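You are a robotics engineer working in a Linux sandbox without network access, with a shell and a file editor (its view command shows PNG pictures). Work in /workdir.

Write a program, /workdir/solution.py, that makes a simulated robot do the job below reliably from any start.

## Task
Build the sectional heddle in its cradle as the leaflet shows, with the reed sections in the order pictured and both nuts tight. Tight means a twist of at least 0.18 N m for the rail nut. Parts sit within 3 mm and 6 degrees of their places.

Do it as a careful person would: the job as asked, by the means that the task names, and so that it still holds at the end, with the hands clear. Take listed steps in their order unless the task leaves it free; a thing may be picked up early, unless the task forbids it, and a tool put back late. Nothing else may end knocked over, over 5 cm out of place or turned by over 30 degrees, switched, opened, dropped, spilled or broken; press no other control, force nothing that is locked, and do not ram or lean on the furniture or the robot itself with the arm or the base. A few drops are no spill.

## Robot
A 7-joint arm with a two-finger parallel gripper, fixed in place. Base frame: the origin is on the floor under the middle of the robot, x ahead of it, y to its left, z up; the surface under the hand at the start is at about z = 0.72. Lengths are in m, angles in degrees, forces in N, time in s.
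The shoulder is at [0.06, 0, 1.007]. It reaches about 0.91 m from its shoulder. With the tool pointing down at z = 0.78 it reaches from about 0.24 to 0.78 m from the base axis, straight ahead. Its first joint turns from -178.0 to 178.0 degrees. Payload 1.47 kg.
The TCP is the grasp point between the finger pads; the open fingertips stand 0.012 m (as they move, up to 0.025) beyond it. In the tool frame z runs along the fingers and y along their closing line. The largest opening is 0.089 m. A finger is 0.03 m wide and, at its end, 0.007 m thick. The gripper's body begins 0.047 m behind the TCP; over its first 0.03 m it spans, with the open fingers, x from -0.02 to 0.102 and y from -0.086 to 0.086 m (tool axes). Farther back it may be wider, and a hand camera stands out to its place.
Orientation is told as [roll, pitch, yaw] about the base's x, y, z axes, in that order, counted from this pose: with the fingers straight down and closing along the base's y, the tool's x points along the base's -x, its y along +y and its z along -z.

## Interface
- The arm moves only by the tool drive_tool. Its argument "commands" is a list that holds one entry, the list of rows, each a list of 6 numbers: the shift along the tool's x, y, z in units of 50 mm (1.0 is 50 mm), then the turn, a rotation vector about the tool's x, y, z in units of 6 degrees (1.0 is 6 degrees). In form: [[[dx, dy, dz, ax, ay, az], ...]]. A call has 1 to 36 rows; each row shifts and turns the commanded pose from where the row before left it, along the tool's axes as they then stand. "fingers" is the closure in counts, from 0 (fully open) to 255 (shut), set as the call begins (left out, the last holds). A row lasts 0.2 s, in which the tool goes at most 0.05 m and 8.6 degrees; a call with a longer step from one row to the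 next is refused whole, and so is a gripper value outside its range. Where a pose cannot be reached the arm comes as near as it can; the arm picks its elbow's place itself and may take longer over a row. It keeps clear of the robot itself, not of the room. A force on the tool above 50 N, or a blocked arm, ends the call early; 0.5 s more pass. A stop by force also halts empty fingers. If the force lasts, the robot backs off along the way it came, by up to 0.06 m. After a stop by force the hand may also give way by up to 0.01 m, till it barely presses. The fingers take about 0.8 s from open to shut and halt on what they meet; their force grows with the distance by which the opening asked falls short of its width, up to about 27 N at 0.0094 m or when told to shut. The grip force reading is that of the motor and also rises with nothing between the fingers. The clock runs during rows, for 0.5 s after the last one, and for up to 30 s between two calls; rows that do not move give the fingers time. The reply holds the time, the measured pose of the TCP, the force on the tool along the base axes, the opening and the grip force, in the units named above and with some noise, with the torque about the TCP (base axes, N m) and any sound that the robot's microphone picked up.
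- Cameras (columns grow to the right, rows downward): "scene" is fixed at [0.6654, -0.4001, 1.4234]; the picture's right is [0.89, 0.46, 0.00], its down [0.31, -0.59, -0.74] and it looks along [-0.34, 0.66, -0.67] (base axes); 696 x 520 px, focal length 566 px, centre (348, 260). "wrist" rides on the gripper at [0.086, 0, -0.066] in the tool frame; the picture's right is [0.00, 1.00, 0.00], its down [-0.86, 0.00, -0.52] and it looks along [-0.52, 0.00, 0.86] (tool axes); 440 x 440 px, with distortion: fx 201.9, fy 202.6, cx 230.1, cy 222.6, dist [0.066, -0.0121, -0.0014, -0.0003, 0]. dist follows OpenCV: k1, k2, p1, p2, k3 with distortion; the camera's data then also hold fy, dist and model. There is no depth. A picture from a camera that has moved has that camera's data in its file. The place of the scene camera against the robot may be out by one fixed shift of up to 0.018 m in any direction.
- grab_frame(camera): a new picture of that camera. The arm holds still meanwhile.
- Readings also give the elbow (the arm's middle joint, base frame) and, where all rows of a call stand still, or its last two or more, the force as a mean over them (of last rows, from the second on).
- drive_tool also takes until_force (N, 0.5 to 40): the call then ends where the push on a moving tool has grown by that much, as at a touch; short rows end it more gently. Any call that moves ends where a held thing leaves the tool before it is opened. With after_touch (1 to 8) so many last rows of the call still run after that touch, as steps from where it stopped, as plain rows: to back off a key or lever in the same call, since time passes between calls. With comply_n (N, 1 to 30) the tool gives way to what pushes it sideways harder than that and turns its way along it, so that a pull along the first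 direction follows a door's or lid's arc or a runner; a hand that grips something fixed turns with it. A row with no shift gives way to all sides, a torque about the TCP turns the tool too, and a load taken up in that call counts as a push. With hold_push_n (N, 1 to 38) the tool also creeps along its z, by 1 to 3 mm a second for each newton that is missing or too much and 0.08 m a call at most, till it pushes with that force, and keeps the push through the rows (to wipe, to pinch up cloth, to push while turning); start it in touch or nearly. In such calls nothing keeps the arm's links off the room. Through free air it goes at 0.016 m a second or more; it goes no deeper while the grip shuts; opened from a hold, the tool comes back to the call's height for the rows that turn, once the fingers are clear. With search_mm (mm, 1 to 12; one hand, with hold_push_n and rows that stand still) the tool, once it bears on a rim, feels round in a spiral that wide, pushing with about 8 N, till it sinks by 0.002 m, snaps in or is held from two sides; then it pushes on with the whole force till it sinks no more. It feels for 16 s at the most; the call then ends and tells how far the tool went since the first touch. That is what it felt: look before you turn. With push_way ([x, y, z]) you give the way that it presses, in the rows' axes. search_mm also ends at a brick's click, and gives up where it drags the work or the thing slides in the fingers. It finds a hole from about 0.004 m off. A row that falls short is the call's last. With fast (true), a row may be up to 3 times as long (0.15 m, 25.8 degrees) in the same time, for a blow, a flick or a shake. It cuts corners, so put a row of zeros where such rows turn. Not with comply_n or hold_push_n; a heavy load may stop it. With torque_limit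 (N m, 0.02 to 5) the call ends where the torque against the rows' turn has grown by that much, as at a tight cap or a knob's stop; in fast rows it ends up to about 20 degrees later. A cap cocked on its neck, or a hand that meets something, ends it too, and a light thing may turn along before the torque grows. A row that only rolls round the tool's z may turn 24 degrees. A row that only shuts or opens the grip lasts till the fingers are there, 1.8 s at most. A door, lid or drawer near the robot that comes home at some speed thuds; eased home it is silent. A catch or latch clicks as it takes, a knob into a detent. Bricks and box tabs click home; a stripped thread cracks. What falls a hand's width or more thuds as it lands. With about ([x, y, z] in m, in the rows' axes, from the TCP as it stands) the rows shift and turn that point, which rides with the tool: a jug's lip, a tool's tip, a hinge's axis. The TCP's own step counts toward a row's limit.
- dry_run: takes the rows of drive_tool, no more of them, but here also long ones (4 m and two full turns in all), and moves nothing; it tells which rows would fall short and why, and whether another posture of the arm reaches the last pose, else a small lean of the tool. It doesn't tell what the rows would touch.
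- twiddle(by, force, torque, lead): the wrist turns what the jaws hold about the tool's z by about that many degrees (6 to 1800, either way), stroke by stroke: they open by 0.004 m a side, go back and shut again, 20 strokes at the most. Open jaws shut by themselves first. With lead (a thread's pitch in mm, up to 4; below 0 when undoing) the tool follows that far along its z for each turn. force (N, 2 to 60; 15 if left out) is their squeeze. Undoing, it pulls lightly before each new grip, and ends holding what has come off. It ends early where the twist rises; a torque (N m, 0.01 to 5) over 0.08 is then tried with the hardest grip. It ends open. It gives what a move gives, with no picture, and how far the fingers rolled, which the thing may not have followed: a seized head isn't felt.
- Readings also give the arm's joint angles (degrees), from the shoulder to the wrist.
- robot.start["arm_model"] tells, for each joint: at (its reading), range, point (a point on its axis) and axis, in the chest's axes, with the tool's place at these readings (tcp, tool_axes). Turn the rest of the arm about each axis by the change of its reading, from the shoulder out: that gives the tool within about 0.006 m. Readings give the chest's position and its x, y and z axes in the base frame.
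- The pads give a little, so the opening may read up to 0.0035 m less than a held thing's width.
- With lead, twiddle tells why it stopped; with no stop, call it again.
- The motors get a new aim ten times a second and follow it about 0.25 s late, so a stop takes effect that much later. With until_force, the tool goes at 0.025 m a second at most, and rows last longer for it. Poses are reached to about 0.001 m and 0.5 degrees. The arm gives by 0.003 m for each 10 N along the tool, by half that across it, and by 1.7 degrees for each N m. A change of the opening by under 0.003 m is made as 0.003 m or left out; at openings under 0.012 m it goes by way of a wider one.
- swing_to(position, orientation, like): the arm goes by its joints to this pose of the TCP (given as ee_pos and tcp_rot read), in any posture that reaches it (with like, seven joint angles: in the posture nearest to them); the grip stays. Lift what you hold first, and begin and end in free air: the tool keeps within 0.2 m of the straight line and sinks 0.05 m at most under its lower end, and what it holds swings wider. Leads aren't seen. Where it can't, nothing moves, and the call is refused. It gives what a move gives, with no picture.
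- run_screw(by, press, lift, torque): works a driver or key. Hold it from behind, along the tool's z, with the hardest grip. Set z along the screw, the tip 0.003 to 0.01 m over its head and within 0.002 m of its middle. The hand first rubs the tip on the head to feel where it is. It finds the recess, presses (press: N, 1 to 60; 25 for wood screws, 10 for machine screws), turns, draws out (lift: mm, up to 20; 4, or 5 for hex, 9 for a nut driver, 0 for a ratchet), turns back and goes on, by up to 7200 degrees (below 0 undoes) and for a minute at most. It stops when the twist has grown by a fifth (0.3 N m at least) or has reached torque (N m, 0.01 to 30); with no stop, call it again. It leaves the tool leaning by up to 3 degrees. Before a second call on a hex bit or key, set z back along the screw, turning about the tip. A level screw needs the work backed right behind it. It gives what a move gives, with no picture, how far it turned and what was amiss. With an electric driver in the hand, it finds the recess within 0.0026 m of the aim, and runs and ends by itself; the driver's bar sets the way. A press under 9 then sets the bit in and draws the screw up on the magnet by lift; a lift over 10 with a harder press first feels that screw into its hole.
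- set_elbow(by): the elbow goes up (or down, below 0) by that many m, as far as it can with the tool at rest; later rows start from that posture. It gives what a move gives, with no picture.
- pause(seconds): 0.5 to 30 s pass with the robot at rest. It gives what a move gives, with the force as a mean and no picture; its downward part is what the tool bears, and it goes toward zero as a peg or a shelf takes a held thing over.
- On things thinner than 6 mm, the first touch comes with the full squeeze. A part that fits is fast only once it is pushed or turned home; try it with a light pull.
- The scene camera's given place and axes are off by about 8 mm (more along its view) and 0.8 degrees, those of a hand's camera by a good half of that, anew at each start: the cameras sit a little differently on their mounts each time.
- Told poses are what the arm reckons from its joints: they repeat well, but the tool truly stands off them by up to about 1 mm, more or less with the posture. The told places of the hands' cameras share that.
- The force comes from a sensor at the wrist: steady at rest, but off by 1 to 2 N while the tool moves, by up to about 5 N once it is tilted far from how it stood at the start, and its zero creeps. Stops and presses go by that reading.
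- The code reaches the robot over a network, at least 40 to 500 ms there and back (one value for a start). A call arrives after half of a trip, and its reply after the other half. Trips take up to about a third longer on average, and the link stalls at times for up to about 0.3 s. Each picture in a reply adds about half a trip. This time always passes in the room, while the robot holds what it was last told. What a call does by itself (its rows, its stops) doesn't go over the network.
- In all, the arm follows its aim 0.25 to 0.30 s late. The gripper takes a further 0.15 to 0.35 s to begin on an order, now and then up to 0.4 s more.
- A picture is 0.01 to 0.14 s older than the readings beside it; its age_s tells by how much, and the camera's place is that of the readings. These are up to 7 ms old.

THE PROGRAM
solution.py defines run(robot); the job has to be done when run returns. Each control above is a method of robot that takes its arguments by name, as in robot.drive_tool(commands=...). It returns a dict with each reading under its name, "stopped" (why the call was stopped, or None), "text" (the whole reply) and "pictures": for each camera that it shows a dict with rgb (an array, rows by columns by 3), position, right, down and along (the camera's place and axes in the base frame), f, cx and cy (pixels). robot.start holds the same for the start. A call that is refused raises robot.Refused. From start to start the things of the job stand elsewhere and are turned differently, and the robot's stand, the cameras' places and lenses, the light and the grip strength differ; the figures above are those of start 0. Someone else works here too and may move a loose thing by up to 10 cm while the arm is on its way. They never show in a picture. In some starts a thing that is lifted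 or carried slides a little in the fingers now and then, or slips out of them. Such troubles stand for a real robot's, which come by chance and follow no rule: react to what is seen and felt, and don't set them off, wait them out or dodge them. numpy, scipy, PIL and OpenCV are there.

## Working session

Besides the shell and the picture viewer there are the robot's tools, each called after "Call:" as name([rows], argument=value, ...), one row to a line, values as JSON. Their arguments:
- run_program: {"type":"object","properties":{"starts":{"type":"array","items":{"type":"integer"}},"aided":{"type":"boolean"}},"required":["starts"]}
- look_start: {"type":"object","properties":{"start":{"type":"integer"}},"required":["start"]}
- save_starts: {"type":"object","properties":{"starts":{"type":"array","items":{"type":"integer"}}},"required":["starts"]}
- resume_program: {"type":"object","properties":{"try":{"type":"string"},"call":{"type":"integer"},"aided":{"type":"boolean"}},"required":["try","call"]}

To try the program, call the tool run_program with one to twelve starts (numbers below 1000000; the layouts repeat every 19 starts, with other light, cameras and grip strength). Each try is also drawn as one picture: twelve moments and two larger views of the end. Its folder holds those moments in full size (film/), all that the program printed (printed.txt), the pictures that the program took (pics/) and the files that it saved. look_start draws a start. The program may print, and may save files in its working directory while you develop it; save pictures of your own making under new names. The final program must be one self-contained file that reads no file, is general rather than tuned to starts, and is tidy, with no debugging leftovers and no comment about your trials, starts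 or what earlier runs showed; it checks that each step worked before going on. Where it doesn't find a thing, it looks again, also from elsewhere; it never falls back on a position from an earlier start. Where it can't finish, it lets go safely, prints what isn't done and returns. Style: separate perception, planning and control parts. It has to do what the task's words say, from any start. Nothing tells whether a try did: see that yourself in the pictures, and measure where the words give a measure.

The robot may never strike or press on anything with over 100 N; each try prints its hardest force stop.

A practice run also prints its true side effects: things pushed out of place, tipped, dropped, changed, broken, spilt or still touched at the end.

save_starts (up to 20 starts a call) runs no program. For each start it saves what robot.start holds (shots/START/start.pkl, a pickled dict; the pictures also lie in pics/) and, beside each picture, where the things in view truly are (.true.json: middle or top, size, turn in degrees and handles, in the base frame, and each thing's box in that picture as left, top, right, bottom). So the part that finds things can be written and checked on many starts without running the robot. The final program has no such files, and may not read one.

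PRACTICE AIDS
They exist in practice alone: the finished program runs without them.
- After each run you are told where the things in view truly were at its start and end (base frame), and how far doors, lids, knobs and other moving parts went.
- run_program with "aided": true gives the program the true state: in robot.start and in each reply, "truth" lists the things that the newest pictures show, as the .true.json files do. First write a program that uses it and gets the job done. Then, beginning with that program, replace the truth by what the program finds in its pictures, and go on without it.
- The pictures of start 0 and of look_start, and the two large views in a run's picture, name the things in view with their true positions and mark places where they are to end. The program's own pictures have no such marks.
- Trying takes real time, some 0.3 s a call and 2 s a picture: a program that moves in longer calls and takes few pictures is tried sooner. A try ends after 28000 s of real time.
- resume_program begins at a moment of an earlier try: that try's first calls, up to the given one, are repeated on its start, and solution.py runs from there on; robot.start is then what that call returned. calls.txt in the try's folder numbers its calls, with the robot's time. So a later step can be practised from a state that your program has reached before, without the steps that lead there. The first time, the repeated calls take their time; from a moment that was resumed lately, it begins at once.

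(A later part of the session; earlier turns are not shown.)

```bash
cd /workdir && cat src/d_scene.py
```

```text
# ======================================================================================
# Perception: finding and following the things on the table
# ======================================================================================

TABLE_HEIGHT = 0.72
ON_TABLE = spreads(3, 3, 0.7, 0.1, 0.1, 3)
AT_KNOWN_HEIGHT = spreads(3, 3, 0.05, 0.05, 0.05, 3)
NEARLY_KNOWN = spreads(1, 1, 0.02, 0.02, 0.02, 0.4)
IN_FINGERS = spreads(0.3, 1, 0.05, 0.8, 0.15, 0.15)
ON_THREAD = spreads(1, 1, 3, 0.3, 0.3, 0.1)
SEATED = spreads(1, 1, 0.3, 1, 0.5, 0.5)
BORNE_OUT, SURE = 0.42, 0.65
STOCK = {CRADLE: ("cradle", 1), STUDDED_RAIL: ("studded rail", 1), GROOVED_RAIL: ("grooved rail", 1),
         REED: ("reed", 8), RACK: ("rack", 2), POST: ("post", 2), NUT: ("nut", 2)}
LEAFLET_ORDER = ("blue", "white", "yellow", "yellow", "white", "blue")
SPARE = "red reed"
REED_NAMES = ("blue reed", "white reed", "yellow reed", SPARE)
TINTS = {**dict(zip(REED_NAMES, [(6, -48), (3, 13), (9, 70), (74, 55)])),
         "post": (29, 48), "nut": (14, 70), "studded rail": (14, 43), "grooved rail": (13, 48)}
U = spreads(1, 1, 1, 1, 1, 1)  # DEV


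def colours_at(views, points, parts=(), own=None):
    """The Lab colours of these points (base frame) in all views that show them."""
    colours = [np.zeros((0, 3))]
    for view in views:
        pixels = view.project(points)
        colours.append(sample(view.lab, pixels[None])[0][view.inside(pixels) & ~view.hidden(points, parts, own)])
    return np.vstack(colours)


def tint_of(part, views, parts):
    """None if too little is in sight. Glare washes a reed out, so its most vivid spots count."""
    spots = part.shape.core(80)
    if part.shape is REED:
        xs, ys = np.linspace(-16, 16, 7) * MM, span(REED_THICKNESS / 2)
        spots = (block(xs, ys, np.array([19.5, 90, 95]) * MM) + block(xs, [0], [REED_HEIGHT])
                 + block(span(REED_WIDTH / 2), [0], np.array([89, 92, 95]) * MM))
    found = tints(colours_at(views, moved(part.pose, spots), [part] * (part.shape is REED) + parts, part))
    if len(found) < 6:
        return None
    vividness = norm(found - TINTS["white reed"], axis=1)
    return np.median(found[vividness >= np.quantile(vividness, 0.6 * (part.shape is REED))], axis=0)


def attitudes_of(shape):
    """The ways in which a part may lie, up to a flip. A rail is only ever carried along the cradle."""
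    if shape in (STUDDED_RAIL, GROOVED_RAIL):
        return [frame(axes) for axes in Rotation.from_euler("ZYX", block(
            np.arange(-30, 31, 1.5), np.arange(-7.5, 8, 1.5), np.arange(-105, 106, 7.5)), degrees=True).as_matrix()]
    spins = [turn("y", np.pi / 2) @ turn("z", k * 18 * DEG) for k in range(1 if shape.is_round else 10)]
    return [way @ spin for way in dome(15 * DEG if shape is NUT else 6 * DEG) for spin in spins]


def put_down(shape, pose, table, axis):
    """The nearest pose in which the part rests on the table with this axis of its own plumb."""
    local = inv(table) @ pose
    up = local[:3, axis] * np.sign(local[2, axis])
    righted = twist(np.r_[0, 0, 0, unit(np.cross(up, (0, 0, 1))) * np.arccos(min(up[2], 1))]) @ frame(local[:3, :3])
    across = moved(local, shape.middle) - moved(righted, shape.middle)
    return table @ shift(*across[:2], -moved(righted, shape.cloud)[:, 2].min()) @ righted


def rested(part, table, tolerance=3 * MM):
    """The pose of a part that was found in free attitude: turned about its own axis, as far as that changes
    nothing, so that it lies on its +x or -y side, and flat on the table where it nearly is."""
    pose, shape = part.pose, part.shape
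    if shape is POST and pose[2, 2] < 0:
        pose = pose @ shape.flip
    if shape.is_round:
        pose = pose @ turn("z", np.arctan2(-pose[2, 1], -pose[2, 0]))
    elif shape in (REED, STUDDED_RAIL) and pose[2, 0] > pose[2, 1]:
        pose = pose @ turn("z", np.pi)
    flat = put_down(shape, pose, table, np.abs(pose[2, :3]).argmax())
    if norm(moved(flat, shape.cloud) - moved(pose, shape.cloud), axis=1).max() < tolerance:
        return flat
    return shift(z=max(0, -moved(inv(table) @ pose, shape.cloud)[:, 2].min())) @ pose


def looks_like_cradle(pose, views):
    """The cradle is a slate-blue strip with wood on both sides."""
    xs = np.linspace(-0.12, 0.12, 25)
    strips = [tints(colours_at(views, moved(pose, np.c_[xs, y + 0 * xs, 0 * xs])))[:, 1] for y in (0, 0.047, -0.047)]
    if min(map(len, strips)) < 4:
        return False
    middle, *sides = map(np.median, strips)
    return middle < 20 and min(sides) > middle + 12 and max(sides) > middle + 22


def facing_robot(pose):
    """The pose or its half turn, whichever has its y axis away from the robot."""
    return pose if pose[:2, 1] @ pose[:2, 3] > 0 else pose @ turn("z", np.pi)


def spot_cradle(view):
    """The cradle's rough pose, or None."""
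    table = TableMap([view], shift(0.2, 0, TABLE_HEIGHT), (0.65, 0.85), cell=3 * MM)
    for pose in table.search(CRADLE, count=25):
        if looks_like_cradle(pose, [view]):
            return facing_robot(pose)
    return None


def overlaps(part, other):
    if part.shape is other.shape and norm(part.centre - other.centre) < 7 * MM:
        return True
    top = moved(inv(other.pose) @ part.pose, part.shape.points[part.shape.telling])
    return any((solid.clearance(top) < 0.9 * MM).mean() > 0.05 for solid in other.shape.solids)


def clearances(part, other, points):
    """How far these points of a part keep from another part."""
    points = moved(inv(other.pose) @ part.pose, points)
    return np.min([solid.clearance(points) for solid in other.shape.solids], axis=0)


def pierces(part, other):
    """Whether a part reaches into another by more than errors explain; a reed's tenon may be in a slot."""
    points = part.shape.cloud[part.shape.cloud[:, 2] >= TENON * (part.shape is REED)]
    return (clearances(part, other, points) < -2.5 * MM).mean() > 0.06


def seats_in(cradle, rail=None, top_rail=None):
    """The heddle's seats in the leaflet's order. Where a rail is not yet in place, its seat stands in for it."""
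    bottom = Seat("studded rail", STUDDED_RAIL, cradle, shift(z=CRADLE_FLOOR), CRADLE_WALL)
    rail, height = rail or bottom, STUDDED_HEIGHT + POST_HEIGHT
    reeds = [Seat(f"{colour} reed", REED, rail, shift(x, 0, STUDDED_HEIGHT - TENON), TENON)
             for colour, x in zip(LEAFLET_ORDER, POCKET_XS)]
    posts = [Seat("post", POST, rail, shift(x, 0, STUDDED_HEIGHT), STUD_TOP - STUDDED_HEIGHT) for x in span(STUD_X)]
    top = Seat("grooved rail", GROOVED_RAIL, rail, shift(z=height), STUD_TOP - height)
    nuts = [Seat("nut", NUT, top_rail or top, shift(x, 0, GROOVED_HEIGHT), top.guided - GROOVED_HEIGHT)
            for x in span(STUD_X)]
    return [bottom, *reeds[::-1], *posts, top, *nuts]


class Bench:
    """What is known of the things on the table."""

    def __init__(self, origin):
        self.origin, self.parts = origin, []

    def shaped(self, shape):
        return [part for part in self.parts if part.shape is shape]

    def others(self, part):
        return [other for other in self.parts if other is not part]

    def occupant(self, seat):
        return next((part for part in self.parts if seat.takes(part)), None)

    def seats(self):
        bases = self.shaped(CRADLE)
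        for shape in STUDDED_RAIL, GROOVED_RAIL:
            if bases:
                rail = self.occupant(next(seat for seat in seats_in(*bases) if seat.shape is shape))
                if rail and rail.pose[:3, 0] @ self.origin[:3, 0] < 0:
                    rail.pose = rail.pose @ turn("z", np.pi)
                bases.append(rail)
        return seats_in(*bases) if bases else []

    def loose(self, name=None):
        """The things, or those of this name, that are not part of the heddle yet."""
        fitted = [self.occupant(seat) for seat in self.seats()]
        return [part for part in self.parts if part not in fitted and part.shape in STOCK and name in (None, part.name)]

    def missing(self):
        """The names of the things that the job needs and that were not found."""
        needed = ["cradle", "leaflet", "rack", "rack"] + [seat.name for seat in seats_in(None)]
        return list((collections.Counter(needed) - collections.Counter(part.name for part in self.parts)).elements())

    def slots(self):
        return [Seat("reed", REED, rack, shift(0, y, SLOT_FLOOR), TENON) for rack in self.shaped(RACK) for y in SLOT_YS]

    def tint_for(self, name):
        """The tint that such a part has in this light, judged by the rails, posts and nuts found so far."""
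        casts = [part.tint - TINTS[part.name] for part in self.parts if part.name in TINTS and part.shape is not REED]
        return TINTS[name] + np.median(casts or [np.zeros(2)], axis=0)

    def admit(self, trials, views, least=BORNE_OUT):
        """Adds those of the trial parts that the views truly show, the surest first."""
        for share, part in sorted(((support(part, views, self.parts), part) for part in trials), key=lambda x: -x[0]):
            if share < least or not self.lacks(part.shape):
                break
            part.tint = tint_of(part, views, self.parts)
            if part.tint is None or any(overlaps(part, other) for other in self.parts):
                continue
            doubtful = share < SURE and part.name in (*REED_NAMES, "post", "nut")
            if not doubtful or likeness(part.tint, self.tint_for(part.name)) > 0.1:
                part.share = share  # DEV
                self.parts.append(part)
        self.name_reeds()

    def possible(self, trials):
        return [part for part in trials if not any(pierces(part, other) for other in self.parts)]

    def upright_trials(self, shape, poses, views):
        """Parts fitted to the views from the proposed poses; a nut may also be upside down."""
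        trials = [Part(STOCK[shape][0], shape, pose) for pose in poses]
        trials += [Part("nut", NUT, pose @ NUT.flip) for pose in poses if shape is NUT]
        trials = [part for part in trials if not any(overlaps(part, other) for other in self.parts)]
        for part in trials:
            fit({part: ON_TABLE}, views, self.parts, reaches=(2.5, 1.5, 1))
            if not part.standing:
                part.pose = rested(part, self.origin)
        return trials

    def name_reeds(self):
        """The kit has two reeds of each colour, which settles the doubtful ones."""
        reeds, names = self.shaped(REED), 2 * REED_NAMES
        misfits = [norm(reed.tint - TINTS[name]) ** 2 for reed in reeds for name in names]
        for i, k in zip(*linear_sum_assignment(np.reshape(misfits, (len(reeds), len(names))))):
            reeds[i].name = names[k]

    def lacks(self, shape):
        return len(self.shaped(shape)) < STOCK[shape][1]

    def search(self, shapes, views):
        """Looks all over the table for upright parts of these shapes. Small ones must show clearly."""
        table = TableMap(views, self.origin, (0.58, 0.32))
        for shape in filter(self.lacks, shapes):
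            poses = table.search(shape, SLOT_FLOOR * (shape is REED), 4 + 2 * STOCK[shape][1] + 8 * shape.is_round)
            least = SURE if shape in (REED, POST, NUT) else BORNE_OUT
            self.admit(self.possible(self.upright_trials(shape, poses, views)), views, least)
        self.refine(views)

    def search_fallen(self, views):
        """Looks for the parts that are still lacking, in any attitude."""
        shapes = {seat.name: seat.shape for seat in seats_in(None) if seat.name in self.missing()}
        space = shapes and SpaceMap(views, self.origin, self.parts)
        for name, shape in shapes.items():
            poses = space.search(shape, self.tint_for(name), attitudes_of(shape))
            trials = [Part(name, shape, pose) for pose in poses]
            trials += [Part(name, shape, pose @ shape.flip) for pose in poses if shape in (REED, NUT, GROOVED_RAIL)]
            for part in trials:
                shake(part, views, self.parts)
                propped = any(clearances(part, other, shape.cloud).min() < 2.5 * MM for other in self.parts)
                part.pose = rested(part, self.origin, 3 * MM if propped else 6 * MM)
                fit({part: AT_KNOWN_HEIGHT}, views, self.parts, reaches=(2, 1.5, 1))
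            self.admit(self.possible(trials), views)

    def take_stock(self, views):
        """Drops the things that are no longer where they were, and finds those that are lacking. Loose rails
        are always found anew, since a shift along their length hardly shows; a spare reed that does not show
        is still kept clear of."""
        matches = match_features(views)
        if not self.parts:
            calibrate(views[0].camera, matches)
        gone = [part for part in self.loose()
                if part.shape in (STUDDED_RAIL, GROOVED_RAIL) or not self.confirm(part, views, AT_KNOWN_HEIGHT)]
        self.parts = [part for part in self.parts if part not in gone]
        self.search([CRADLE], views)
        for cradle in self.shaped(CRADLE):
            self.origin = cradle.pose = facing_robot(cradle.pose)
        for seat in self.seats():
            if self.lacks(seat.shape) and not self.occupant(seat) and seat.base in self.parts:
                heights = np.arange(0, seat.guided, 2 * MM) if seat.shape is NUT else [0.0]
                self.admit(self.upright_trials(seat.shape, [seat.pose @ shift(z=z) for z in heights], views), views)
        self.search([STUDDED_RAIL, GROOVED_RAIL], views)
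        if not self.shaped(LEAFLET):
            self.place_leaflet(triangulate(matches))
        self.search([REED, RACK, POST, NUT], views)
        self.admit(self.upright_trials(REED, [slot.pose for slot in self.slots()], views), views)
        if self.shaped(CRADLE):
            self.search_fallen(views)
        self.parts += [part for part in gone if part.name == SPARE][:2 - len(self.loose(SPARE))]

    def refine(self, views):
        """While the cradle is empty and no part has fallen, all things and the hand's camera are fitted together."""
        if not any(map(self.occupant, self.seats())) and all(part.standing for part in self.parts):
            leeway = {part: ON_TABLE for part in self.loose()}
            fit({**leeway, views[0].camera: CAMERA_LEEWAY / 3}, views, self.parts)

    def place_leaflet(self, points):
        """The leaflet leans behind the cradle; its print tells how far behind."""
        for part in self.parts:
            local = moved(inv(part.pose), points)
            points = points[np.min([solid.clearance(local) for solid in part.shape.solids], axis=0) > 10 * MM]
        x, y, z = moved(inv(self.origin), points).T
        feet = (y - z * np.tan(LEAFLET_LEAN))[(np.abs(x) < 0.3) & (z > 15 * MM)]
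        feet = feet[(feet > 0.06) & (feet < 0.3)]
        if len(feet) > 4:
            foot = feet[(np.abs(feet[:, None] - feet) < 4 * MM).sum(1).argmax()]
            foot = np.median(feet[np.abs(feet - foot) < 5 * MM])
            print("leaflet", foot, (np.abs(feet - foot) < 5 * MM).sum(), len(feet))  # DEV
            self.parts.append(Part("leaflet", LEAFLET, self.origin @ shift(y=foot)))

    def match(self, part, views, leeway, least=BORNE_OUT):
        """The part's pose as the views show it, or None if it is not about where it is thought to be."""
        pose, others = None, self.others(part)
        for reaches in (3, 2, 1.5, 1, 1, 0.8), (7, 5, 3.5, 2.5, 1.5, 1, 1, 0.8):
            trial = Part(part.name, part.shape, part.pose)
            fit({trial: leeway}, views, others, reaches)
            share = support(trial, views, others)
            print("   confirm" if leeway is not SEATED else "   shows", part.name, round(share, 2), untwist(inv(part.pose) @ trial.pose) / U, "wide" * (reaches[0] > 3)) if share or reaches[0] == 3 else None  # DEV
            if share >= least:
                pose, least = trial.pose, share + 0.15
            if share >= SURE:
                break
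        return pose

    def shows(self, part, views):
        return self.match(part, views, SEATED) is not None

    def bears_out(self, seat, views):
        """Whether a seat of the finished heddle holds its part. A reed there shows few edges, but its colour."""
        part = self.occupant(seat)
        if seat.shape is not REED:
            return self.shows(part, views)
        tint = tint_of(part, views, self.parts)
        return (tint is not None and min(REED_NAMES, key=lambda name: norm(tint - TINTS[name])) == seat.name
                and self.match(part, views, SEATED, BORNE_OUT / 2) is not None)

    def confirm(self, part, views, leeway):
        """Tells whether the part is about where it is thought to be. If so, updates it and all that it carries."""
        pose = self.match(part, views, leeway)
        if pose is not None:
            correction, carried = pose @ inv(part.pose), [part]
            for seat in self.seats():
                if seat.base in carried and self.occupant(seat):
                    carried.append(self.occupant(seat))
            for thing in carried:
                thing.pose = correction @ thing.pose
        return pose is not None


class Hold:
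    """Follows a held part, which can slide and swivel between the pads.

    A grid of slides (swivel times lever, tool x, tool z) is scored in each picture. Near the last
    slide the scores add up over the pictures, so that edges of the background lose out; a slide elsewhere
    is believed only if it fits much better."""

    STEP = 0.75 * MM

    def __init__(self, part, grip, tool):
        offset = untwist(inv(tool) @ part.pose @ grip.tool) * (1, 0, 1, 0, 1, 0)
        self.part, self.grip, self.gripped = part, grip, twist(offset) @ inv(grip.tool)
        part.pose, part.held = self.gripped, True
        self.lever = np.clip(norm(moved(self.gripped, part.shape.points) - grip.pads, axis=1).max(), 30 * MM, 100 * MM)
        self.slides = np.moveaxis(np.mgrid[-20:21, -14:15, -4:25], 0, -1) * self.STEP
        self.belief, self.evidence, self.counted = self.around(np.zeros(3)), 1.0, np.eye(4)

    def around(self, slide):
        doubt = (((self.slides - slide) / (1 * MM, 1 * MM, 0.1 * MM)) ** 2).sum(-1)
        return np.where(doubt < 7, -0.015 * doubt, -np.inf)

    def best(self, scores):
        return self.slides[np.unravel_index(scores.argmax(), scores.shape)]

    def pose_after(self, swivel, x, z):
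        pads = shift(*self.grip.pads)
        return shift(x, 0, z) @ pads @ turn("y", swivel / self.lever) @ inv(pads) @ self.gripped

    def scores(self, view, parts):
        """How well each slide of the grid puts the part's outline on the picture's edges."""
        outline = Outline(self.part, view, parts)
        if outline.weights.sum() < 10:
            return np.zeros(self.belief.shape)
        in_plane = outline.slopes()[0][:, :3] @ self.part.pose[[0, 2], :3].T
        weights = outline.weights * np.minimum(norm(in_plane, axis=1) * MM, 1) ** 2
        chosen = draw_by(weights, 100)
        normals, to_camera = outline.drawn()[1][chosen], inv(view.pose) @ view.tool
        shifts = self.slides[0, ..., 1:].reshape(-1, 1, 2) @ to_camera[:3, [0, 2]].T
        scores = []
        for swivel in self.slides[:, 0, 0, 0]:
            points = moved(to_camera @ self.pose_after(swivel, 0, 0), outline.points[chosen])
            scores.append(view.edge_match(view.pixels((points + shifts).astype(np.float32)), normals).mean(1))
        self.evidence = max(self.evidence, weights.sum())
        return np.reshape(scores, self.belief.shape) * weights.sum() / self.evidence

    def update(self, view, parts):
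        scores = self.scores(view, parts)
        ways = (self.slides - self.best(self.belief)) / MM
        rivals = scores - 0.07 - norm(ways * (0.012, 0.02, 0.004), axis=-1)
        gain = rivals.max() - scores[np.isfinite(self.belief)].max()  # DEV
        if rivals.max() > scores[np.isfinite(self.belief)].max():
            self.belief = self.around(self.best(rivals)) + scores
        elif distance(view.tool, self.counted) > 10 * MM:
            self.belief, self.counted = self.belief + scores, view.tool
        self.part.pose = self.pose_after(*self.best(self.belief))
        fit({self.part: IN_FINGERS}, [view], parts, reaches=(3, 1.5, 1, 0.8))
        print("   hold", self.best(self.belief) / MM, "SLID" if gain > 0 else "", np.round([gain, scores.ravel()[self.belief.argmax()], support(self.part, [view], parts)], 2), untwist(inv(self.pose_after(*self.best(self.belief))) @ self.part.pose) / U)  # DEV
```

```bash
cd /workdir && sed -n 1,290p src/e_plan.py
```

```text
# ======================================================================================
# Planning
# ======================================================================================

CRUISE_HEIGHT = 1.08


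class Kinematics:
    """The arm's joints, for telling which poses it reaches with its elbow up."""

    def __init__(self, start):
        model = start["arm_model"]
        chest = frame(np.array(start["chest axes"]).T, start["chest position"])
        self.zero, self.limits = np.array(model["at"]) * DEG, np.array(model["range"]) * DEG
        self.points = moved(chest, model["point"])
        self.axes = unit(np.array(model["axis"]) @ chest[:3, :3].T)
        self.tool = chest @ frame(Rotation.from_matrix(np.array(model["tool_axes"]).T).as_matrix(), model["tcp"])
        self.shoulder = self.points[0]

    def forward(self, joints):
        pose, axes, points = np.eye(4), [], []
        for axis, point, angle in zip(self.axes, self.points, joints - self.zero):
            axes.append(pose[:3, :3] @ axis)
            points.append(moved(pose, point))
            spin = cv2.Rodrigues(axis * angle)[0]
            pose = pose @ frame(spin, point - spin @ point)
        pose = pose @ self.tool
        return pose, np.c_[np.cross(axes, pose[:3, 3] - np.array(points)), axes].T

    def solve(self, pose):
        """Joint angles for the pose, or None if it is out of reach."""
        out = pose[:2, 3] - self.shoulder[:2]
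        bearing = np.arctan2(out[1], out[0])
        joints = np.array([bearing, 20 * DEG, 0, 100 * DEG, 0, 60 * DEG, wrap(bearing - heading(pose))])
        used = [0, 1, 3, 4, 5, 6]
        for _ in range(30):
            now, jacobian = self.forward(joints)
            miss = np.r_[pose[:3, 3] - now[:3, 3], cv2.Rodrigues(pose[:3, :3] @ now[:3, :3].T)[0].ravel()]
            if norm(miss) < 5e-4:
                return wrap(joints)
            jacobian = jacobian[:, used]
            step = np.linalg.solve(jacobian.T @ jacobian + 1e-4 * np.eye(6), jacobian.T @ miss)
            joints[used] += step / max(1, np.abs(step).max() / 0.4)
        return None

    def reaches(self, pose, least_bend=40 * DEG):
        joints = self.solve(pose)
        return (joints is not None and joints[3] > least_bend and joints[5] > 12 * DEG
                and (np.minimum(joints - self.limits[:, 0], self.limits[:, 1] - joints) > 15 * DEG).all())

    def spin(self, start, end):
        """How far the hand turns about the vertical on the way from one set of joint angles to another."""
        yaws = np.unwrap([attitude(self.forward(joints)[0])[2] for joints in np.linspace(start, end, 9)])
        return yaws[-1] - yaws[0]

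    def drawn_in(self, pose):
        """The pose, shifted toward the robot as far as is needed to reach it."""
        inward = unit(self.shoulder[:2] - pose[:2, 3])
        for step in np.arange(0, 0.25, 0.01):
            nearer = shift(*(inward * step)) @ pose
            joints = self.solve(nearer)
            if joints is not None and joints[3] > 38 * DEG:
                return nearer
        return pose


def hand_pose(place, yaw=0.0, tilt=0.0):
    """The tool pointing down at a place. At yaw 0 its camera is on the place's -x side; a tilt raises the camera."""
    return place @ turn("z", yaw) @ TOOL_DOWN @ turn("y", tilt)


def slant(tool):
    return np.pi - lean(tool)


def attitude(tool):
    """How the hand is turned: its tilt from plumb as a level rotation vector, then its yaw."""
    _, _, z, w = Rotation.from_matrix((tool @ inv(TOOL_DOWN))[:3, :3]).as_quat()
    yaw = wrap(2 * np.arctan2(z, w))
    return np.r_[untwist(tool @ inv(turn("z", yaw) @ TOOL_DOWN))[3:5], yaw]


def bearing_of(pose):
    return np.arctan2(pose[1, 3], pose[0, 3])


def lookout_pose(bearing):
    """A high view on one side of the robot."""
    return hand_pose(turn("z", bearing) @ shift(0.42, 0, CRUISE_HEIGHT), -90 * DEG)


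def survey_poses(cradle, variant):
    """Views along the table from both ends, varied enough to calibrate the hand's camera."""
    cradle = cradle @ shift(0.025 * np.sin(2.4 * variant), 0.02 * (np.cos(2.4 * variant) - 1))
    stations = [(-0.31, -0.04, 0.20, 0, 15), (-0.17, 0.02, 0.18, 0, -18), (-0.06, 0.06, 0.23, 0, 22),
                (0.06, 0.06, 0.23, 0, 22), (0.05, -0.09, 0.18, 0, 15), (0.22, 0.0, 0.19, 0, 0),
                (0.26, -0.04, 0.21, -90, 0), (0.31, -0.04, 0.20, 180, 15), (0.17, 0.02, 0.18, 180, -18),
                (-0.02, -0.08, 0.18, 180, 20), (-0.22, 0.0, 0.19, 180, 0), (-0.22, -0.04, 0.21, -90, 0)]
    return [hand_pose(cradle @ shift(x, y, z), yaw * DEG, tilt * DEG) for x, y, z, yaw, tilt in stations]


def inspection_poses(cradle):
    """Slanting views of the heddle's front."""
    return [hand_pose(cradle @ shift(-side * 0.08, -0.09, 0.18), (90 - side * 55) * DEG, -10 * DEG) for side in (-1, 1)]


def turning(start, end, spin):
    """The change of the hand's attitude, with the yaw going the way round that is nearest to the spin."""
    change = attitude(end) - attitude(start)
    return np.r_[change[:2], spin + wrap(change[2] - spin)]


def poses_along(start, end, shares, spin=0.0):
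    """The hand's poses at these shares of the straight way."""
    attitudes = attitude(start) + np.outer(shares, turning(start, end, spin))
    origins = start[:3, 3] + np.outer(shares, (end - start)[:3, 3])
    return [twist(np.r_[origin, x, y, 0]) @ turn("z", yaw) @ TOOL_DOWN for origin, (x, y, yaw) in zip(origins, attitudes)]


def row_shares(start, end, step, spin):
    """The share of the way that is done after each row, eased at both ends."""
    *tilt, yaw = turning(start, end, spin)
    length = max(distance(start, end) / step, (norm(tilt) + abs(yaw)) / (8 * DEG))
    speeds = np.r_[0.25, 0.6, np.ones(int(np.ceil(length)) - 1), 0.6, 0.25] if length > 0.5 else np.ones(1)
    return np.cumsum(speeds) / speeds.sum()


def line(start, end, step, spin=0.0):
    return poses_along(start, end, row_shares(start, end, step, spin), spin)


class Terrain:
    """How high the things stand over each spot of the table, in the table's own axes."""

    CELL, HALF = 1.5 * MM, np.array([0.7, 0.45])

    def __init__(self, origin, parts):
        self.to_table, self.grown = inv(origin), {}
        self.heights = np.full((2 * self.HALF[::-1] / self.CELL).astype(int), -1, np.float32)
        for part in parts:
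            for solid in part.shape.solids:
                self._add(self.to_table @ part.pose, solid)

    def _add(self, pose, solid):
        corners, planes = moved(pose, solid.corners), solid.planes @ inv(pose)
        cells = self.cells(corners)
        mask = np.zeros(np.ptp(cells, axis=0)[::-1] + 1, np.uint8)
        cells = np.argwhere(cv2.fillConvexPoly(mask, cv2.convexHull(cells - cells.min(0)), 1))[:, ::-1] + cells.min(0)
        roofs = planes[planes[:, 2] > 0.15]
        tops = (-((cells * self.CELL - self.HALF) @ roofs[:, :2].T + roofs[:, 3]) / roofs[:, 2]).min(1)
        np.maximum.at(self.heights, (cells[:, 1], cells[:, 0]), np.minimum(tops, corners[:, 2].max()))

    def cells(self, points):
        cells = ((points[:, :2] + self.HALF) / self.CELL).round()
        return np.clip(cells, 0, np.array(self.heights.shape[::-1]) - 1).astype(np.int32)

    def height(self, points):
        """How far the lowest of the points is above the table."""
        return moved(self.to_table, points)[:, 2].min()

    def overlap(self, points, margin):
        """How far the points have to rise to keep the margin from all things."""
        if margin not in self.grown:
            size = 2 * round(margin / self.CELL) + 1
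            self.grown[margin] = cv2.dilate(self.heights, cv2.getStructuringElement(cv2.MORPH_ELLIPSE, (size, size)))
        points = moved(self.to_table, points)
        columns, rows = self.cells(points).T
        return (self.grown[margin][rows, columns] + margin - points[:, 2]).max()

    def room(self, points):
        """The margin that the points keep to the sides, in coarse steps; half of it will do from above."""
        for margin in np.array([14, 8, 4, 2]) * MM * (self.height(points) > 0.3 * MM):
            if margin and self.overlap(points, margin) < margin / 2 + 0.5 * MM:
                return margin
        return 0.0

    def route(self, start, end, step, spin, cloud):
        """Rows that rise from the start, cross over all things and finish at or above the end."""
        shares = np.r_[0, row_shares(start, end, step, spin)]
        fine = np.interp(np.arange(3 * len(shares) - 2) / 3, np.arange(len(shares)), shares)
        needs = []
        for pose in poses_along(start, end, fine, spin):
            points = moved(pose, cloud)
            needs.append(pose[2, 3] + max(0, self.overlap(points, 14 * MM), 20 * MM - self.height(points)))
        rows = np.arange(len(shares))
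        needs = (np.array(needs) - np.maximum(np.abs(rows[:, None] - np.arange(len(fine)) / 3) - 0.7, 0) * step).max(1)
        heights = np.minimum(np.maximum.accumulate(needs), np.maximum.accumulate(needs[::-1])[::-1])
        poses = [shift(z=z - pose[2, 3]) @ pose for z, pose in zip(heights, poses_along(start, end, shares, spin))]
        return line(start, poses[0], step) + poses[1:]


class Grip:
    """A way to hold a part: the tool's pose in the part's frame, and how much the choice is disliked.

    The hand comes down the place's z axis, tilted; the place lies between the pads, this deep from their tips."""

    most_roll = 36 * DEG

    def __init__(self, place, width, depth, tilt, cost=0.0, aside=0.0, slack=14 * MM):
        self.pads = np.array([aside, 0, fingertip(width) - depth])
        self.tool = hand_pose(place, 0, tilt) @ shift(*-self.pads)
        self.width, self.opening, self.tilt, self.cost = width, round(min(width + slack, FULL_OPENING), 3), tilt, cost

    def cloud(self):
        return np.vstack([hand_cloud(self.opening), hand_cloud(self.width)])

    def clears(self, shape):
        """Whether only the pads touch the part."""
        points = moved(inv(self.tool), shape.cloud)
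        return all(solid.clearance(points).min() > 2 * MM for solid in [*HAND_BODY, HAND_CAMERA, *finger_solids(self.opening)])


def top_grip(x, z, width, depth, yaw, tilt=0.0, cost=0.0):
    return Grip(shift(z=z) @ turn("z", yaw) @ shift(x), width, depth, tilt, cost + abs(tilt) / (5 * DEG) + (tilt < 0))


@functools.lru_cache(maxsize=None)
def grips_for(shape):
    """Grips from the part's top, the cheapest first."""
    ends, around = (0, np.pi), np.arange(24) * 15 * DEG
    tilts = np.array([0, 8, 14, -10, 20, 26, 32, -20]) * DEG
    if shape is REED:
        grips = [top_grip(0, 93 * MM, REED_THICKNESS, 11 * MM, yaw, tilt) for yaw in ends for tilt in tilts]
    elif shape is STUDDED_RAIL:
        grips = [top_grip(x * MM, z * MM, RAIL_WIDTH, depth * MM, yaw, 0, abs(x) / 10 + cost)
                 for yaw in ends for x in (0, -20, 20, -40, 40, -60, 60) for z, depth, cost in ((16, 10, 0), (20, 6, 8))]
    elif shape is GROOVED_RAIL:
        grips = [top_grip(-x * MM, z * MM, RAIL_WIDTH, depth * MM, yaw, 0, cost + more)
                 for yaw in ends for x, cost in ((62, 0), (80, 2), (30, 4), (0, 4))
                 for z, depth, more in ((12, 8, 0), (17, 5, 8))]
    elif shape is POST:
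        grips = [top_grip(0, 64 * MM, 2 * POST_RADIUS, 12 * MM, yaw, tilt) for yaw in around for tilt in tilts]
    else:
        ways = [(0, tilt) for tilt in tilts] + list(itertools.product((-8, 8), tilts[:4]))
        grips = [top_grip(x * MM, 7.5 * MM + FINGER_WIDTH / 2 * np.sin(abs(tilt)), 2 * NUT_RADIUS, 5.5 * MM, yaw, tilt, abs(x) / 3)
                 for yaw in around for x, tilt in ways]
    return sorted(grips, key=lambda grip: grip.cost)


STRAIGHT_NUT_GRIPS = [grip for grip in grips_for(NUT) if not grip.cost]
ON_SIDE = turn("y", -np.pi / 2)
ON_FACE = turn("z", -np.pi / 2) @ ON_SIDE
END_TO_END = ON_SIDE @ turn("z", np.pi / 2)


def low_grips(place, width, reach, cost=0.0):
    """Grips on a lying part, for which the fingertips' lowest corner goes this far under the place."""
    grips, half = [], FINGER_WIDTH / 2
    for yaw, tilt, slack in block((0, np.pi), np.array([-32, -20, -10, 0, 12, 24, 36, 45, 52, 58]) * DEG, (14 * MM, 6 * MM)):
        aside = reach * np.sin(tilt) - half * np.clip(tilt / (35 * DEG), -1, 1)
        depth = (reach - half * abs(np.sin(tilt)) - aside * np.sin(tilt)) / np.cos(tilt)
        grips.append(Grip(place @ turn("z", yaw), width, depth, tilt, cost + 2 * (slack < 10 * MM), aside, slack))
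    return grips


@functools.lru_cache(maxsize=None)
def fallen_grips_for(shape):
    """Grips on a part that has fallen over, the cheapest first. The table's columns: where along the part,
    how it lies, the width, the reach (all in millimetres) and the cost."""
    rolls = [(turn("z", angle * DEG) @ ON_SIDE, abs(angle) / 8) for angle in (0, -16, 16, -32, 32)]
    table = {REED: [(93, ON_FACE, 44, 2.5, 0), (54, ON_FACE, 42, 2.5, 2), (19, ON_FACE, 44, 2.5, 3),
                    (93, ON_SIDE, 8, 0, 0), (54, ON_SIDE, 4, 0, 2), (15, ON_SIDE, 8, 0, 3)],
             POST: [(z, lying, 18, 7 - cost, cost + (z == 39)) for z in (14, 39, 64) for lying, cost in rolls]
             + [(39, END_TO_END, 78, 7, 3)],
             NUT: [(7.5, ON_SIDE, 26, 9, 2), (6, END_TO_END, 12, 6, 3)]
             + [(7.5, turn("z", k * 30 * DEG) @ turn("x", np.pi), 26, 3, 0) for k in range(6)]}
    grips = [grip for z, lying, width, reach, cost in table.get(shape, [])
             for grip in low_grips(shift(z=z * MM) @ lying, width * MM, reach * MM, cost)]
    if shape is NUT:
        grips += [Grip(shift(z=7.5 * MM) @ ON_SIDE @ turn("z", yaw), 2 * NUT_RADIUS, depth * MM, tilt * DEG, aside=aside * MM)
                  for yaw in (0, np.pi) for tilt, depth, aside in ((-32, 4.5, 0), (36, 3.5, 0), (45, 3, -1.5), (54, 3, -3))]
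    return sorted((grip for grip in grips if grip.clears(shape)), key=lambda grip: grip.cost)


PRESSES = sorted((Grip(turn("z", k * np.pi / 4), 0, 0, tilt * DEG, abs(tilt) / 10, -np.sign(tilt) * FINGER_WIDTH / 2, 0)
                  for k in range(8) for tilt in (0, 15, -15, 30, 45)), key=lambda press: press.cost)


def way_in(tool):
    """The direction from which open fingers come: from as nearly above as their pads allow."""
    return unit(np.eye(3)[2] - tool[2, 1] * tool[:3, 1])


class Plan:
    """How a part gets to its seat: the grip, its turn on the seat and the side from which it comes down."""

    def __init__(self, part, grip, seat, turned, aside):
        self.part, self.grip, self.seat, self.turned, self.aside = part, grip, seat, turned, aside
```

```bash
cd /workdir && sed -n 290,560p src/e_plan.py
```

```text
    def tool_at(self, offset=np.eye(4)):
        """The tool's pose that puts the held part at this offset from its seat."""
        return self.seat.pose @ offset @ self.turned @ inv(self.part.pose)

    def offset_at(self, tool):
        return inv(self.seat.pose) @ tool @ self.part.pose @ inv(self.turned)


class Drag:
    """How shut fingertips that press on a part take it along: their pose on the part, and their way."""

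    def __init__(self, part, tool, way):
        self.part, self.tool, self.way = part, tool, way
        self.opening, self.cloud = 0.0, hand_cloud(0.0)


class Fork:
    """How open fingers that lean along the toppled studded rail stand it up: they keep a spot of a stud
    between them while the rail rolls on its edge. Their poses are in the rail's frame."""

    opening, depth, edge, most_roll = 20 * MM, 22 * MM, shift(0, -11 * MM, 2 * MM), 55 * DEG

    def __init__(self, part, spot, forward, along, flip):
        roll = np.arctan2(part.pose[2, 1], part.pose[2, 2])
        way, self.part, self.tools = -(turn("x", -roll - forward) @ turn("y", along))[:3, 2], part, []
        for angle in np.linspace(0, roll, 13):
            pose = self.edge @ turn("x", -angle) @ inv(self.edge)
            across = flip * unit(np.cross(way, pose[:3, 2]))
            tool = frame(np.c_[np.cross(across, way), across, way], moved(pose, spot))
            self.tools.append(tool @ shift(z=self.depth - fingertip(self.opening)))
        self.tools.append(pose @ shift(0, -45 * MM, 2 * MM) @ inv(pose) @ self.tools[-1])
        self.tool, self.cloud, self.cost = self.tools[0], hand_cloud(self.opening), -spot[2] / (20 * MM) - abs(along) / (3 * DEG)


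def alike(a, b):
    difference = untwist(inv(a) @ b)
    return norm(difference[:3]) < 6 * MM and norm(difference[3:]) < 18 * DEG


def on_table(points):
    """Whether points in the cradle's frame lie over the stretch of the table that may be used."""
    return np.abs(points[:, 0]).max() < 0.44 and points[:, 1].min() > -0.16


def gap_between(a, b):
    return cKDTree(moved(a.pose, a.shape.cloud[::5])).query(moved(b.pose, b.shape.cloud[::5]))[0].min()


def summit(shape, pose):
    """The spot on top of a lying part, over its middle."""
    points = moved(pose, shape.cloud)
    over = points[norm((points - moved(pose, shape.middle))[:, :2], axis=1) < 5 * MM]
    return shift(*moved(pose, shape.middle)[:2], over[:, 2].max())


class Planner:
    """Chooses grips that are clear of all things and within reach, both where a part is and where it goes."""

    def __init__(self, kinematics, bench):
        self.kinematics, self.bench, self.failed_poses = kinematics, bench, []

    def terrain(self, without=None):
        return Terrain(self.bench.origin, [part for part in self.bench.others(without) if not part.held])

    def final_terrain(self, without):
        """The table as it will be when only the nuts are left to fit."""
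        seats = [seat for seat in self.bench.seats() if seat.shape is not NUT]
        staying = [part for part in self.bench.others(without) if part.name not in {seat.name for seat in seats}]
        return Terrain(self.bench.origin, staying + seats)

    def strain(self, tool, grip, terrain, rise):
        """How awkward it is to bring the hand to this pose from a little higher; infinite if it cannot be done."""
        roll = np.arcsin(min(abs(tool[2, 1]), 1))
        if slant(tool) > 62 * DEG or roll > grip.most_roll or abs(moved(terrain.to_table @ tool, [0, 0, -0.3])[0]) > 0.56:
            return np.inf
        points = moved(tool, grip.cloud)
        room = terrain.room(points)
        if room and roll > 3 * DEG:
            room = min(room, *[terrain.room(points + way_in(tool) * back) for back in (10 * MM, 35 * MM)])
        if not (room and self.kinematics.reaches(tool) and self.kinematics.reaches(shift(z=rise) @ tool, 30 * DEG)):
            return np.inf
        return 12 * MM / room + (slant(tool) / (30 * DEG)) ** 2

    def usable(self, grips, pose, terrain):
        """Those of the grips that can be taken on a part at this pose, with their costs."""
        for grip in grips:
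            strain = self.strain(pose @ grip.tool, grip, terrain, 45 * MM)
            if strain < np.inf and not any(alike(pose @ grip.tool, failed) for failed in self.failed_poses):
                yield grip, grip.cost + strain

    def aside(self, seat):
        """A reed comes down a little away from its neighbour, and the grooved rail where it hides nothing."""
        if seat.shape is REED:
            xs = [moved(inv(seat.pose), reed.pose[:3, 3]) for reed in self.bench.shaped(REED) if not reed.held]
            return shift(x=-4 * MM * sum(np.sign(x[0]) for x in xs if 30 * MM < norm(x) < 60 * MM))
        return shift(y=-50 * MM * (seat.shape is GROOVED_RAIL))

    def turns(self, seat, grip):
        """The part's possible turns on the seat, with their costs. The camera should look along the heddle."""
        if seat.shape.is_round:
            x, y = grip.tool[:2, 1].round(6) + 0.0
            flips = [np.eye(4)] + [POST.flip] * (seat.shape is POST and grip not in grips_for(POST))
            return [(flip @ turn("z", k * np.pi / 4 + np.arctan2(x, y)), 2 * (k % 4 > 0)) for k in range(8) for flip in flips]
        return [(turned, 3 * (seat.shape is REED and (turned @ grip.tool)[0, 0] > 0))
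                for turned in (np.eye(4), turn("z", np.pi))]

    def out_of_sight(self, seat, tool, part):
        """Whether other things hide the seat from the hand's camera."""
        mouth, eye = moved(seat.pose, [[0, 0, seat.guided + 5 * MM]]), (tool @ CAMERA_ON_TOOL)[:3, 3]
        return any(solid.hides(moved(inv(other.pose), mouth), moved(inv(other.pose), eye), 0)[0]
                   for other in self.bench.others(part) for solid in other.shape.solids)

    def choose(self, part, grips, seats, hand):
        """The best plan for bringing the part to one of the seats, or None."""
        terrain, best, least = self.terrain(part), None, np.inf
        for grip, cost in self.usable(grips, part.pose, terrain):
            if grip.cost + 2 > least:
                break
            tool = part.pose @ grip.tool
            for seat in seats:
                for turned, dislike in self.turns(seat, grip):
                    there = seat.reached @ turned @ grip.tool
                    total = cost + dislike + np.abs(wrap(np.diff([heading(x) for x in (hand, tool, there)]))).sum() / np.pi
                    total += distance(tool, there) / 0.2 * (len(seats) > 1)
                    if total + 0.8 < least and abs(there[2, 1]) < 0.05:
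                        total += self.strain(there, grip, terrain, seat.guided + 20 * MM)
                        total += 15 * (len(seats) > 1 and self.out_of_sight(seat, there, part))
                        if total < least:
                            best, least = Plan(part, grip, seat, turned, self.aside(seat)), total
        return best

    def fitting(self, part, seat, hand):
        """A plan that brings the part to its place in the heddle, or None."""
        grips = grips_for(part.shape)
        if part.shape is NUT:
            grips = STRAIGHT_NUT_GRIPS if part.standing else grips + fallen_grips_for(NUT)
        return self.choose(part, sorted(grips, key=lambda grip: grip.cost), [seat], hand)

    def awkward(self, nut):
        """Whether a standing nut could not be gripped straight when its turn comes."""
        return nut.standing and not any(self.usable(STRAIGHT_NUT_GRIPS, nut.pose, self.final_terrain(nut)))

    def clearings(self, part, rests, margin, drop=0.0):
        """Seats on free spots of the table for a part that rests in one of these ways, the nearest first."""
        cradle, terrain, seats = self.bench.shaped(CRADLE)[0], self.terrain(part), []
        for rest in rests:
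            points = moved(rest, part.shape.cloud)
            rest = shift(*-moved(rest, part.shape.middle)[:2], drop - points[:, 2].min()) @ rest
            points = moved(rest, part.shape.cloud)
            for x, y in itertools.product(np.arange(-0.39, 0.4, 0.03), np.arange(-0.145, 0.11, 0.015)):
                if on_table(points + (x, y, 0)) and terrain.overlap(moved(cradle.pose, points + (x, y, 0)), margin) < 0:
                    seats.append(Seat(part.name, part.shape, cradle, shift(x, y) @ rest))
        return sorted(seats, key=lambda seat: distance(seat.pose, part.pose))

    def free_slots(self, part):
        terrain = self.terrain(part)
        return [slot for slot in self.bench.slots() if terrain.overlap(moved(slot.pose, [[0, 0, 20 * MM]]), 4 * MM) < 0]

    def stands(self, part):
        """Free spots of the table where the part can stand till it is gripped from its top."""
        rests = [turn("z", k * np.pi / 4) for k in range(4 if part.shape is REED else 1)]
        terrain = self.final_terrain(part) if part.shape in (NUT, GROOVED_RAIL) else self.terrain(part)
        grips = [grip for grip in grips_for(part.shape) if not grip.cost]
        seats = self.clearings(part, rests, 24 * MM)
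        return [seat for seat in seats[::1 + len(seats) // 50]
                if any(self.usable(grips[::1 + len(grips) // 9], seat.pose, terrain))]

    def relocation(self, part, hand, clear_of=None):
        """A plan that brings a standing part to a better spot, well away from another if that is given; or None."""
        seats = [seat for seat in self.stands(part) if not clear_of or gap_between(seat, clear_of) > gap_between(part, clear_of) + 30 * MM]
        return self.choose(part, grips_for(part.shape), seats, hand)

    def laying(self, part, usable, holders, hand):
        """A plan that lays a part down so that it can be brought to one of the holders next, or None."""
        terrain = self.terrain(part)
        good = [grip for grip in fallen_grips_for(part.shape) if grip.cost < 2 and any(
            self.strain(seat.reached @ turned @ grip.tool, grip, terrain, seat.guided + 20 * MM) < 8
            for seat in holders for turned, _ in self.turns(seat, grip) if abs((turned @ grip.tool)[2, 1]) < 0.05)]
        rests = [turn("z", k * np.pi / 4) @ inv(ON_FACE if part.shape is REED else ON_SIDE) for k in range(8)]
        drop = 8 * MM * (part.shape is NUT and part.pose[2, 2] < -0.7)
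        for seat in self.clearings(part, rests, 16 * MM, drop) if good else []:
            if any(cost < 8 for _, cost in self.usable(good, shift(z=-drop) @ seat.pose, terrain)):
                plan = self.choose(part, usable, [seat], hand)
                if plan:
                    return plan
        return None

    def righting(self, part, seat, hand):
        """A plan that stands a fallen part up, or else lays it down where that can be done next; or None."""
        usable = [grip for grip, _ in self.usable(fallen_grips_for(part.shape), part.pose, self.terrain(part))]
        if not usable:
            return None
        if part.shape is NUT:
            return self.laying(part, usable, [seat], hand)
        for holders in [self.free_slots] * (part.shape is REED) + [self.stands]:
            seats = holders(part)
            plan = self.choose(part, usable, seats, hand) or self.laying(part, usable, seats[:12], hand)
            if plan:
                return plan
        return None

    def slides(self, part, flat, terrain):
        """The shifts over the table that take a part, without climbing anything, to where it lies flat."""
        propped, landed = moved(part.pose, part.shape.cloud), moved(flat, part.shape.cloud)
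        limit = max(terrain.overlap(propped, 0), 0) + 1.5 * MM
        for angle in np.arange(16) * np.pi / 8:
            for length in np.arange(1, 25) * 5 * MM:
                way = self.bench.origin[:3, :2] @ (length * np.cos(angle), length * np.sin(angle))
                if not on_table(moved(terrain.to_table, landed + way)):
                    break
                if terrain.overlap(landed + way, 0) < 0:
                    yield way
                elif terrain.overlap(propped + way, 0) > limit:
                    break

    def dragging(self, part):
        """A drag that takes a hemmed-in part to where the fingers have room, or None."""
        shape, terrain = part.shape, self.terrain(part)
        flat = put_down(shape, part.pose, self.bench.origin, np.abs(part.pose[2, :2 if shape in (REED, POST) else 3]).argmax())
        grips = [grip for grip in grips_for(shape) + fallen_grips_for(shape)
                 if grip.cost <= 2 and (flat @ grip.tool)[2, 2] < -0.95 and not grip.tilt]
        rooms = [(max([terrain.room(moved(shift(*way) @ flat @ grip.tool, grip.cloud)) for grip in grips[:12]], default=0), way)
                 for way in self.slides(part, flat, terrain)]
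        for _, way in sorted((x for x in rooms if x[0] > 3 * MM), key=lambda x: 12 * MM / x[0] + norm(x[1]) / (25 * MM)):
            start, end = summit(shape, part.pose), shift(*way) @ summit(shape, flat)
            for press in PRESSES:
                tools = [spot @ frame(self.bench.origin[:3, :3]) @ press.tool for spot in np.linspace(start, end, 3)]
                if all(self.strain(tool, press, terrain, 45 * MM) < np.inf for tool in tools):
                    return Drag(part, inv(part.pose) @ tools[0], way)
        return None

    def tipping(self, rail):
        """A fork that stands the toppled studded rail up, or None."""
        terrain = self.terrain(rail)
        forks = [Fork(rail, (x, 0, z * MM), forward * DEG, along * DEG, flip)
                 for x, z, forward, along, flip in itertools.product(span(STUD_X), (70, 80, 90), (0, 12, 24), (-50, -40, 40, 50), (-1, 1))]
        ways = [(cost + max(self.strain(rail.pose @ tool, fork, terrain, 0) for tool in fork.tools[1::3]), fork)
                for fork, cost in self.usable(forks, rail.pose, terrain)]
        cost, fork = min(ways, key=lambda way: way[0], default=(np.inf, None))
        return fork if cost < np.inf else None

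    def making_room(self, part, hand):
        """A plan that takes a loose neighbour away from the part, or None."""
        movable = [other for other in self.bench.loose() if other is not part and other.standing and other.shape in (NUT, GROOVED_RAIL)]
        for other in sorted(movable, key=lambda other: gap_between(part, other)):
            plan = gap_between(part, other) < 50 * MM and self.relocation(other, hand, part)
            if plan:
                return plan
        return None

    def next_step(self, part, seat, hand):
        """What to do next to get the part to its seat: a plan, a drag, a fork, or None."""
        if part.shape is STUDDED_RAIL and lean(part.pose) > 30 * DEG:
            return self.tipping(part)
        plan = self.fitting(part, seat, hand) or (not part.standing and self.righting(part, seat, hand))
        if plan:
            return plan
        grips = grips_for(part.shape) + fallen_grips_for(part.shape)
        hemmed_in = not any(self.usable(grips, part.pose, self.terrain(part)))
        drag = not (part.standing and part.shape in (REED, POST)) and self.dragging(part)
        return (hemmed_in and drag) or self.making_room(part, hand) or (not part.standing and drag)
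```

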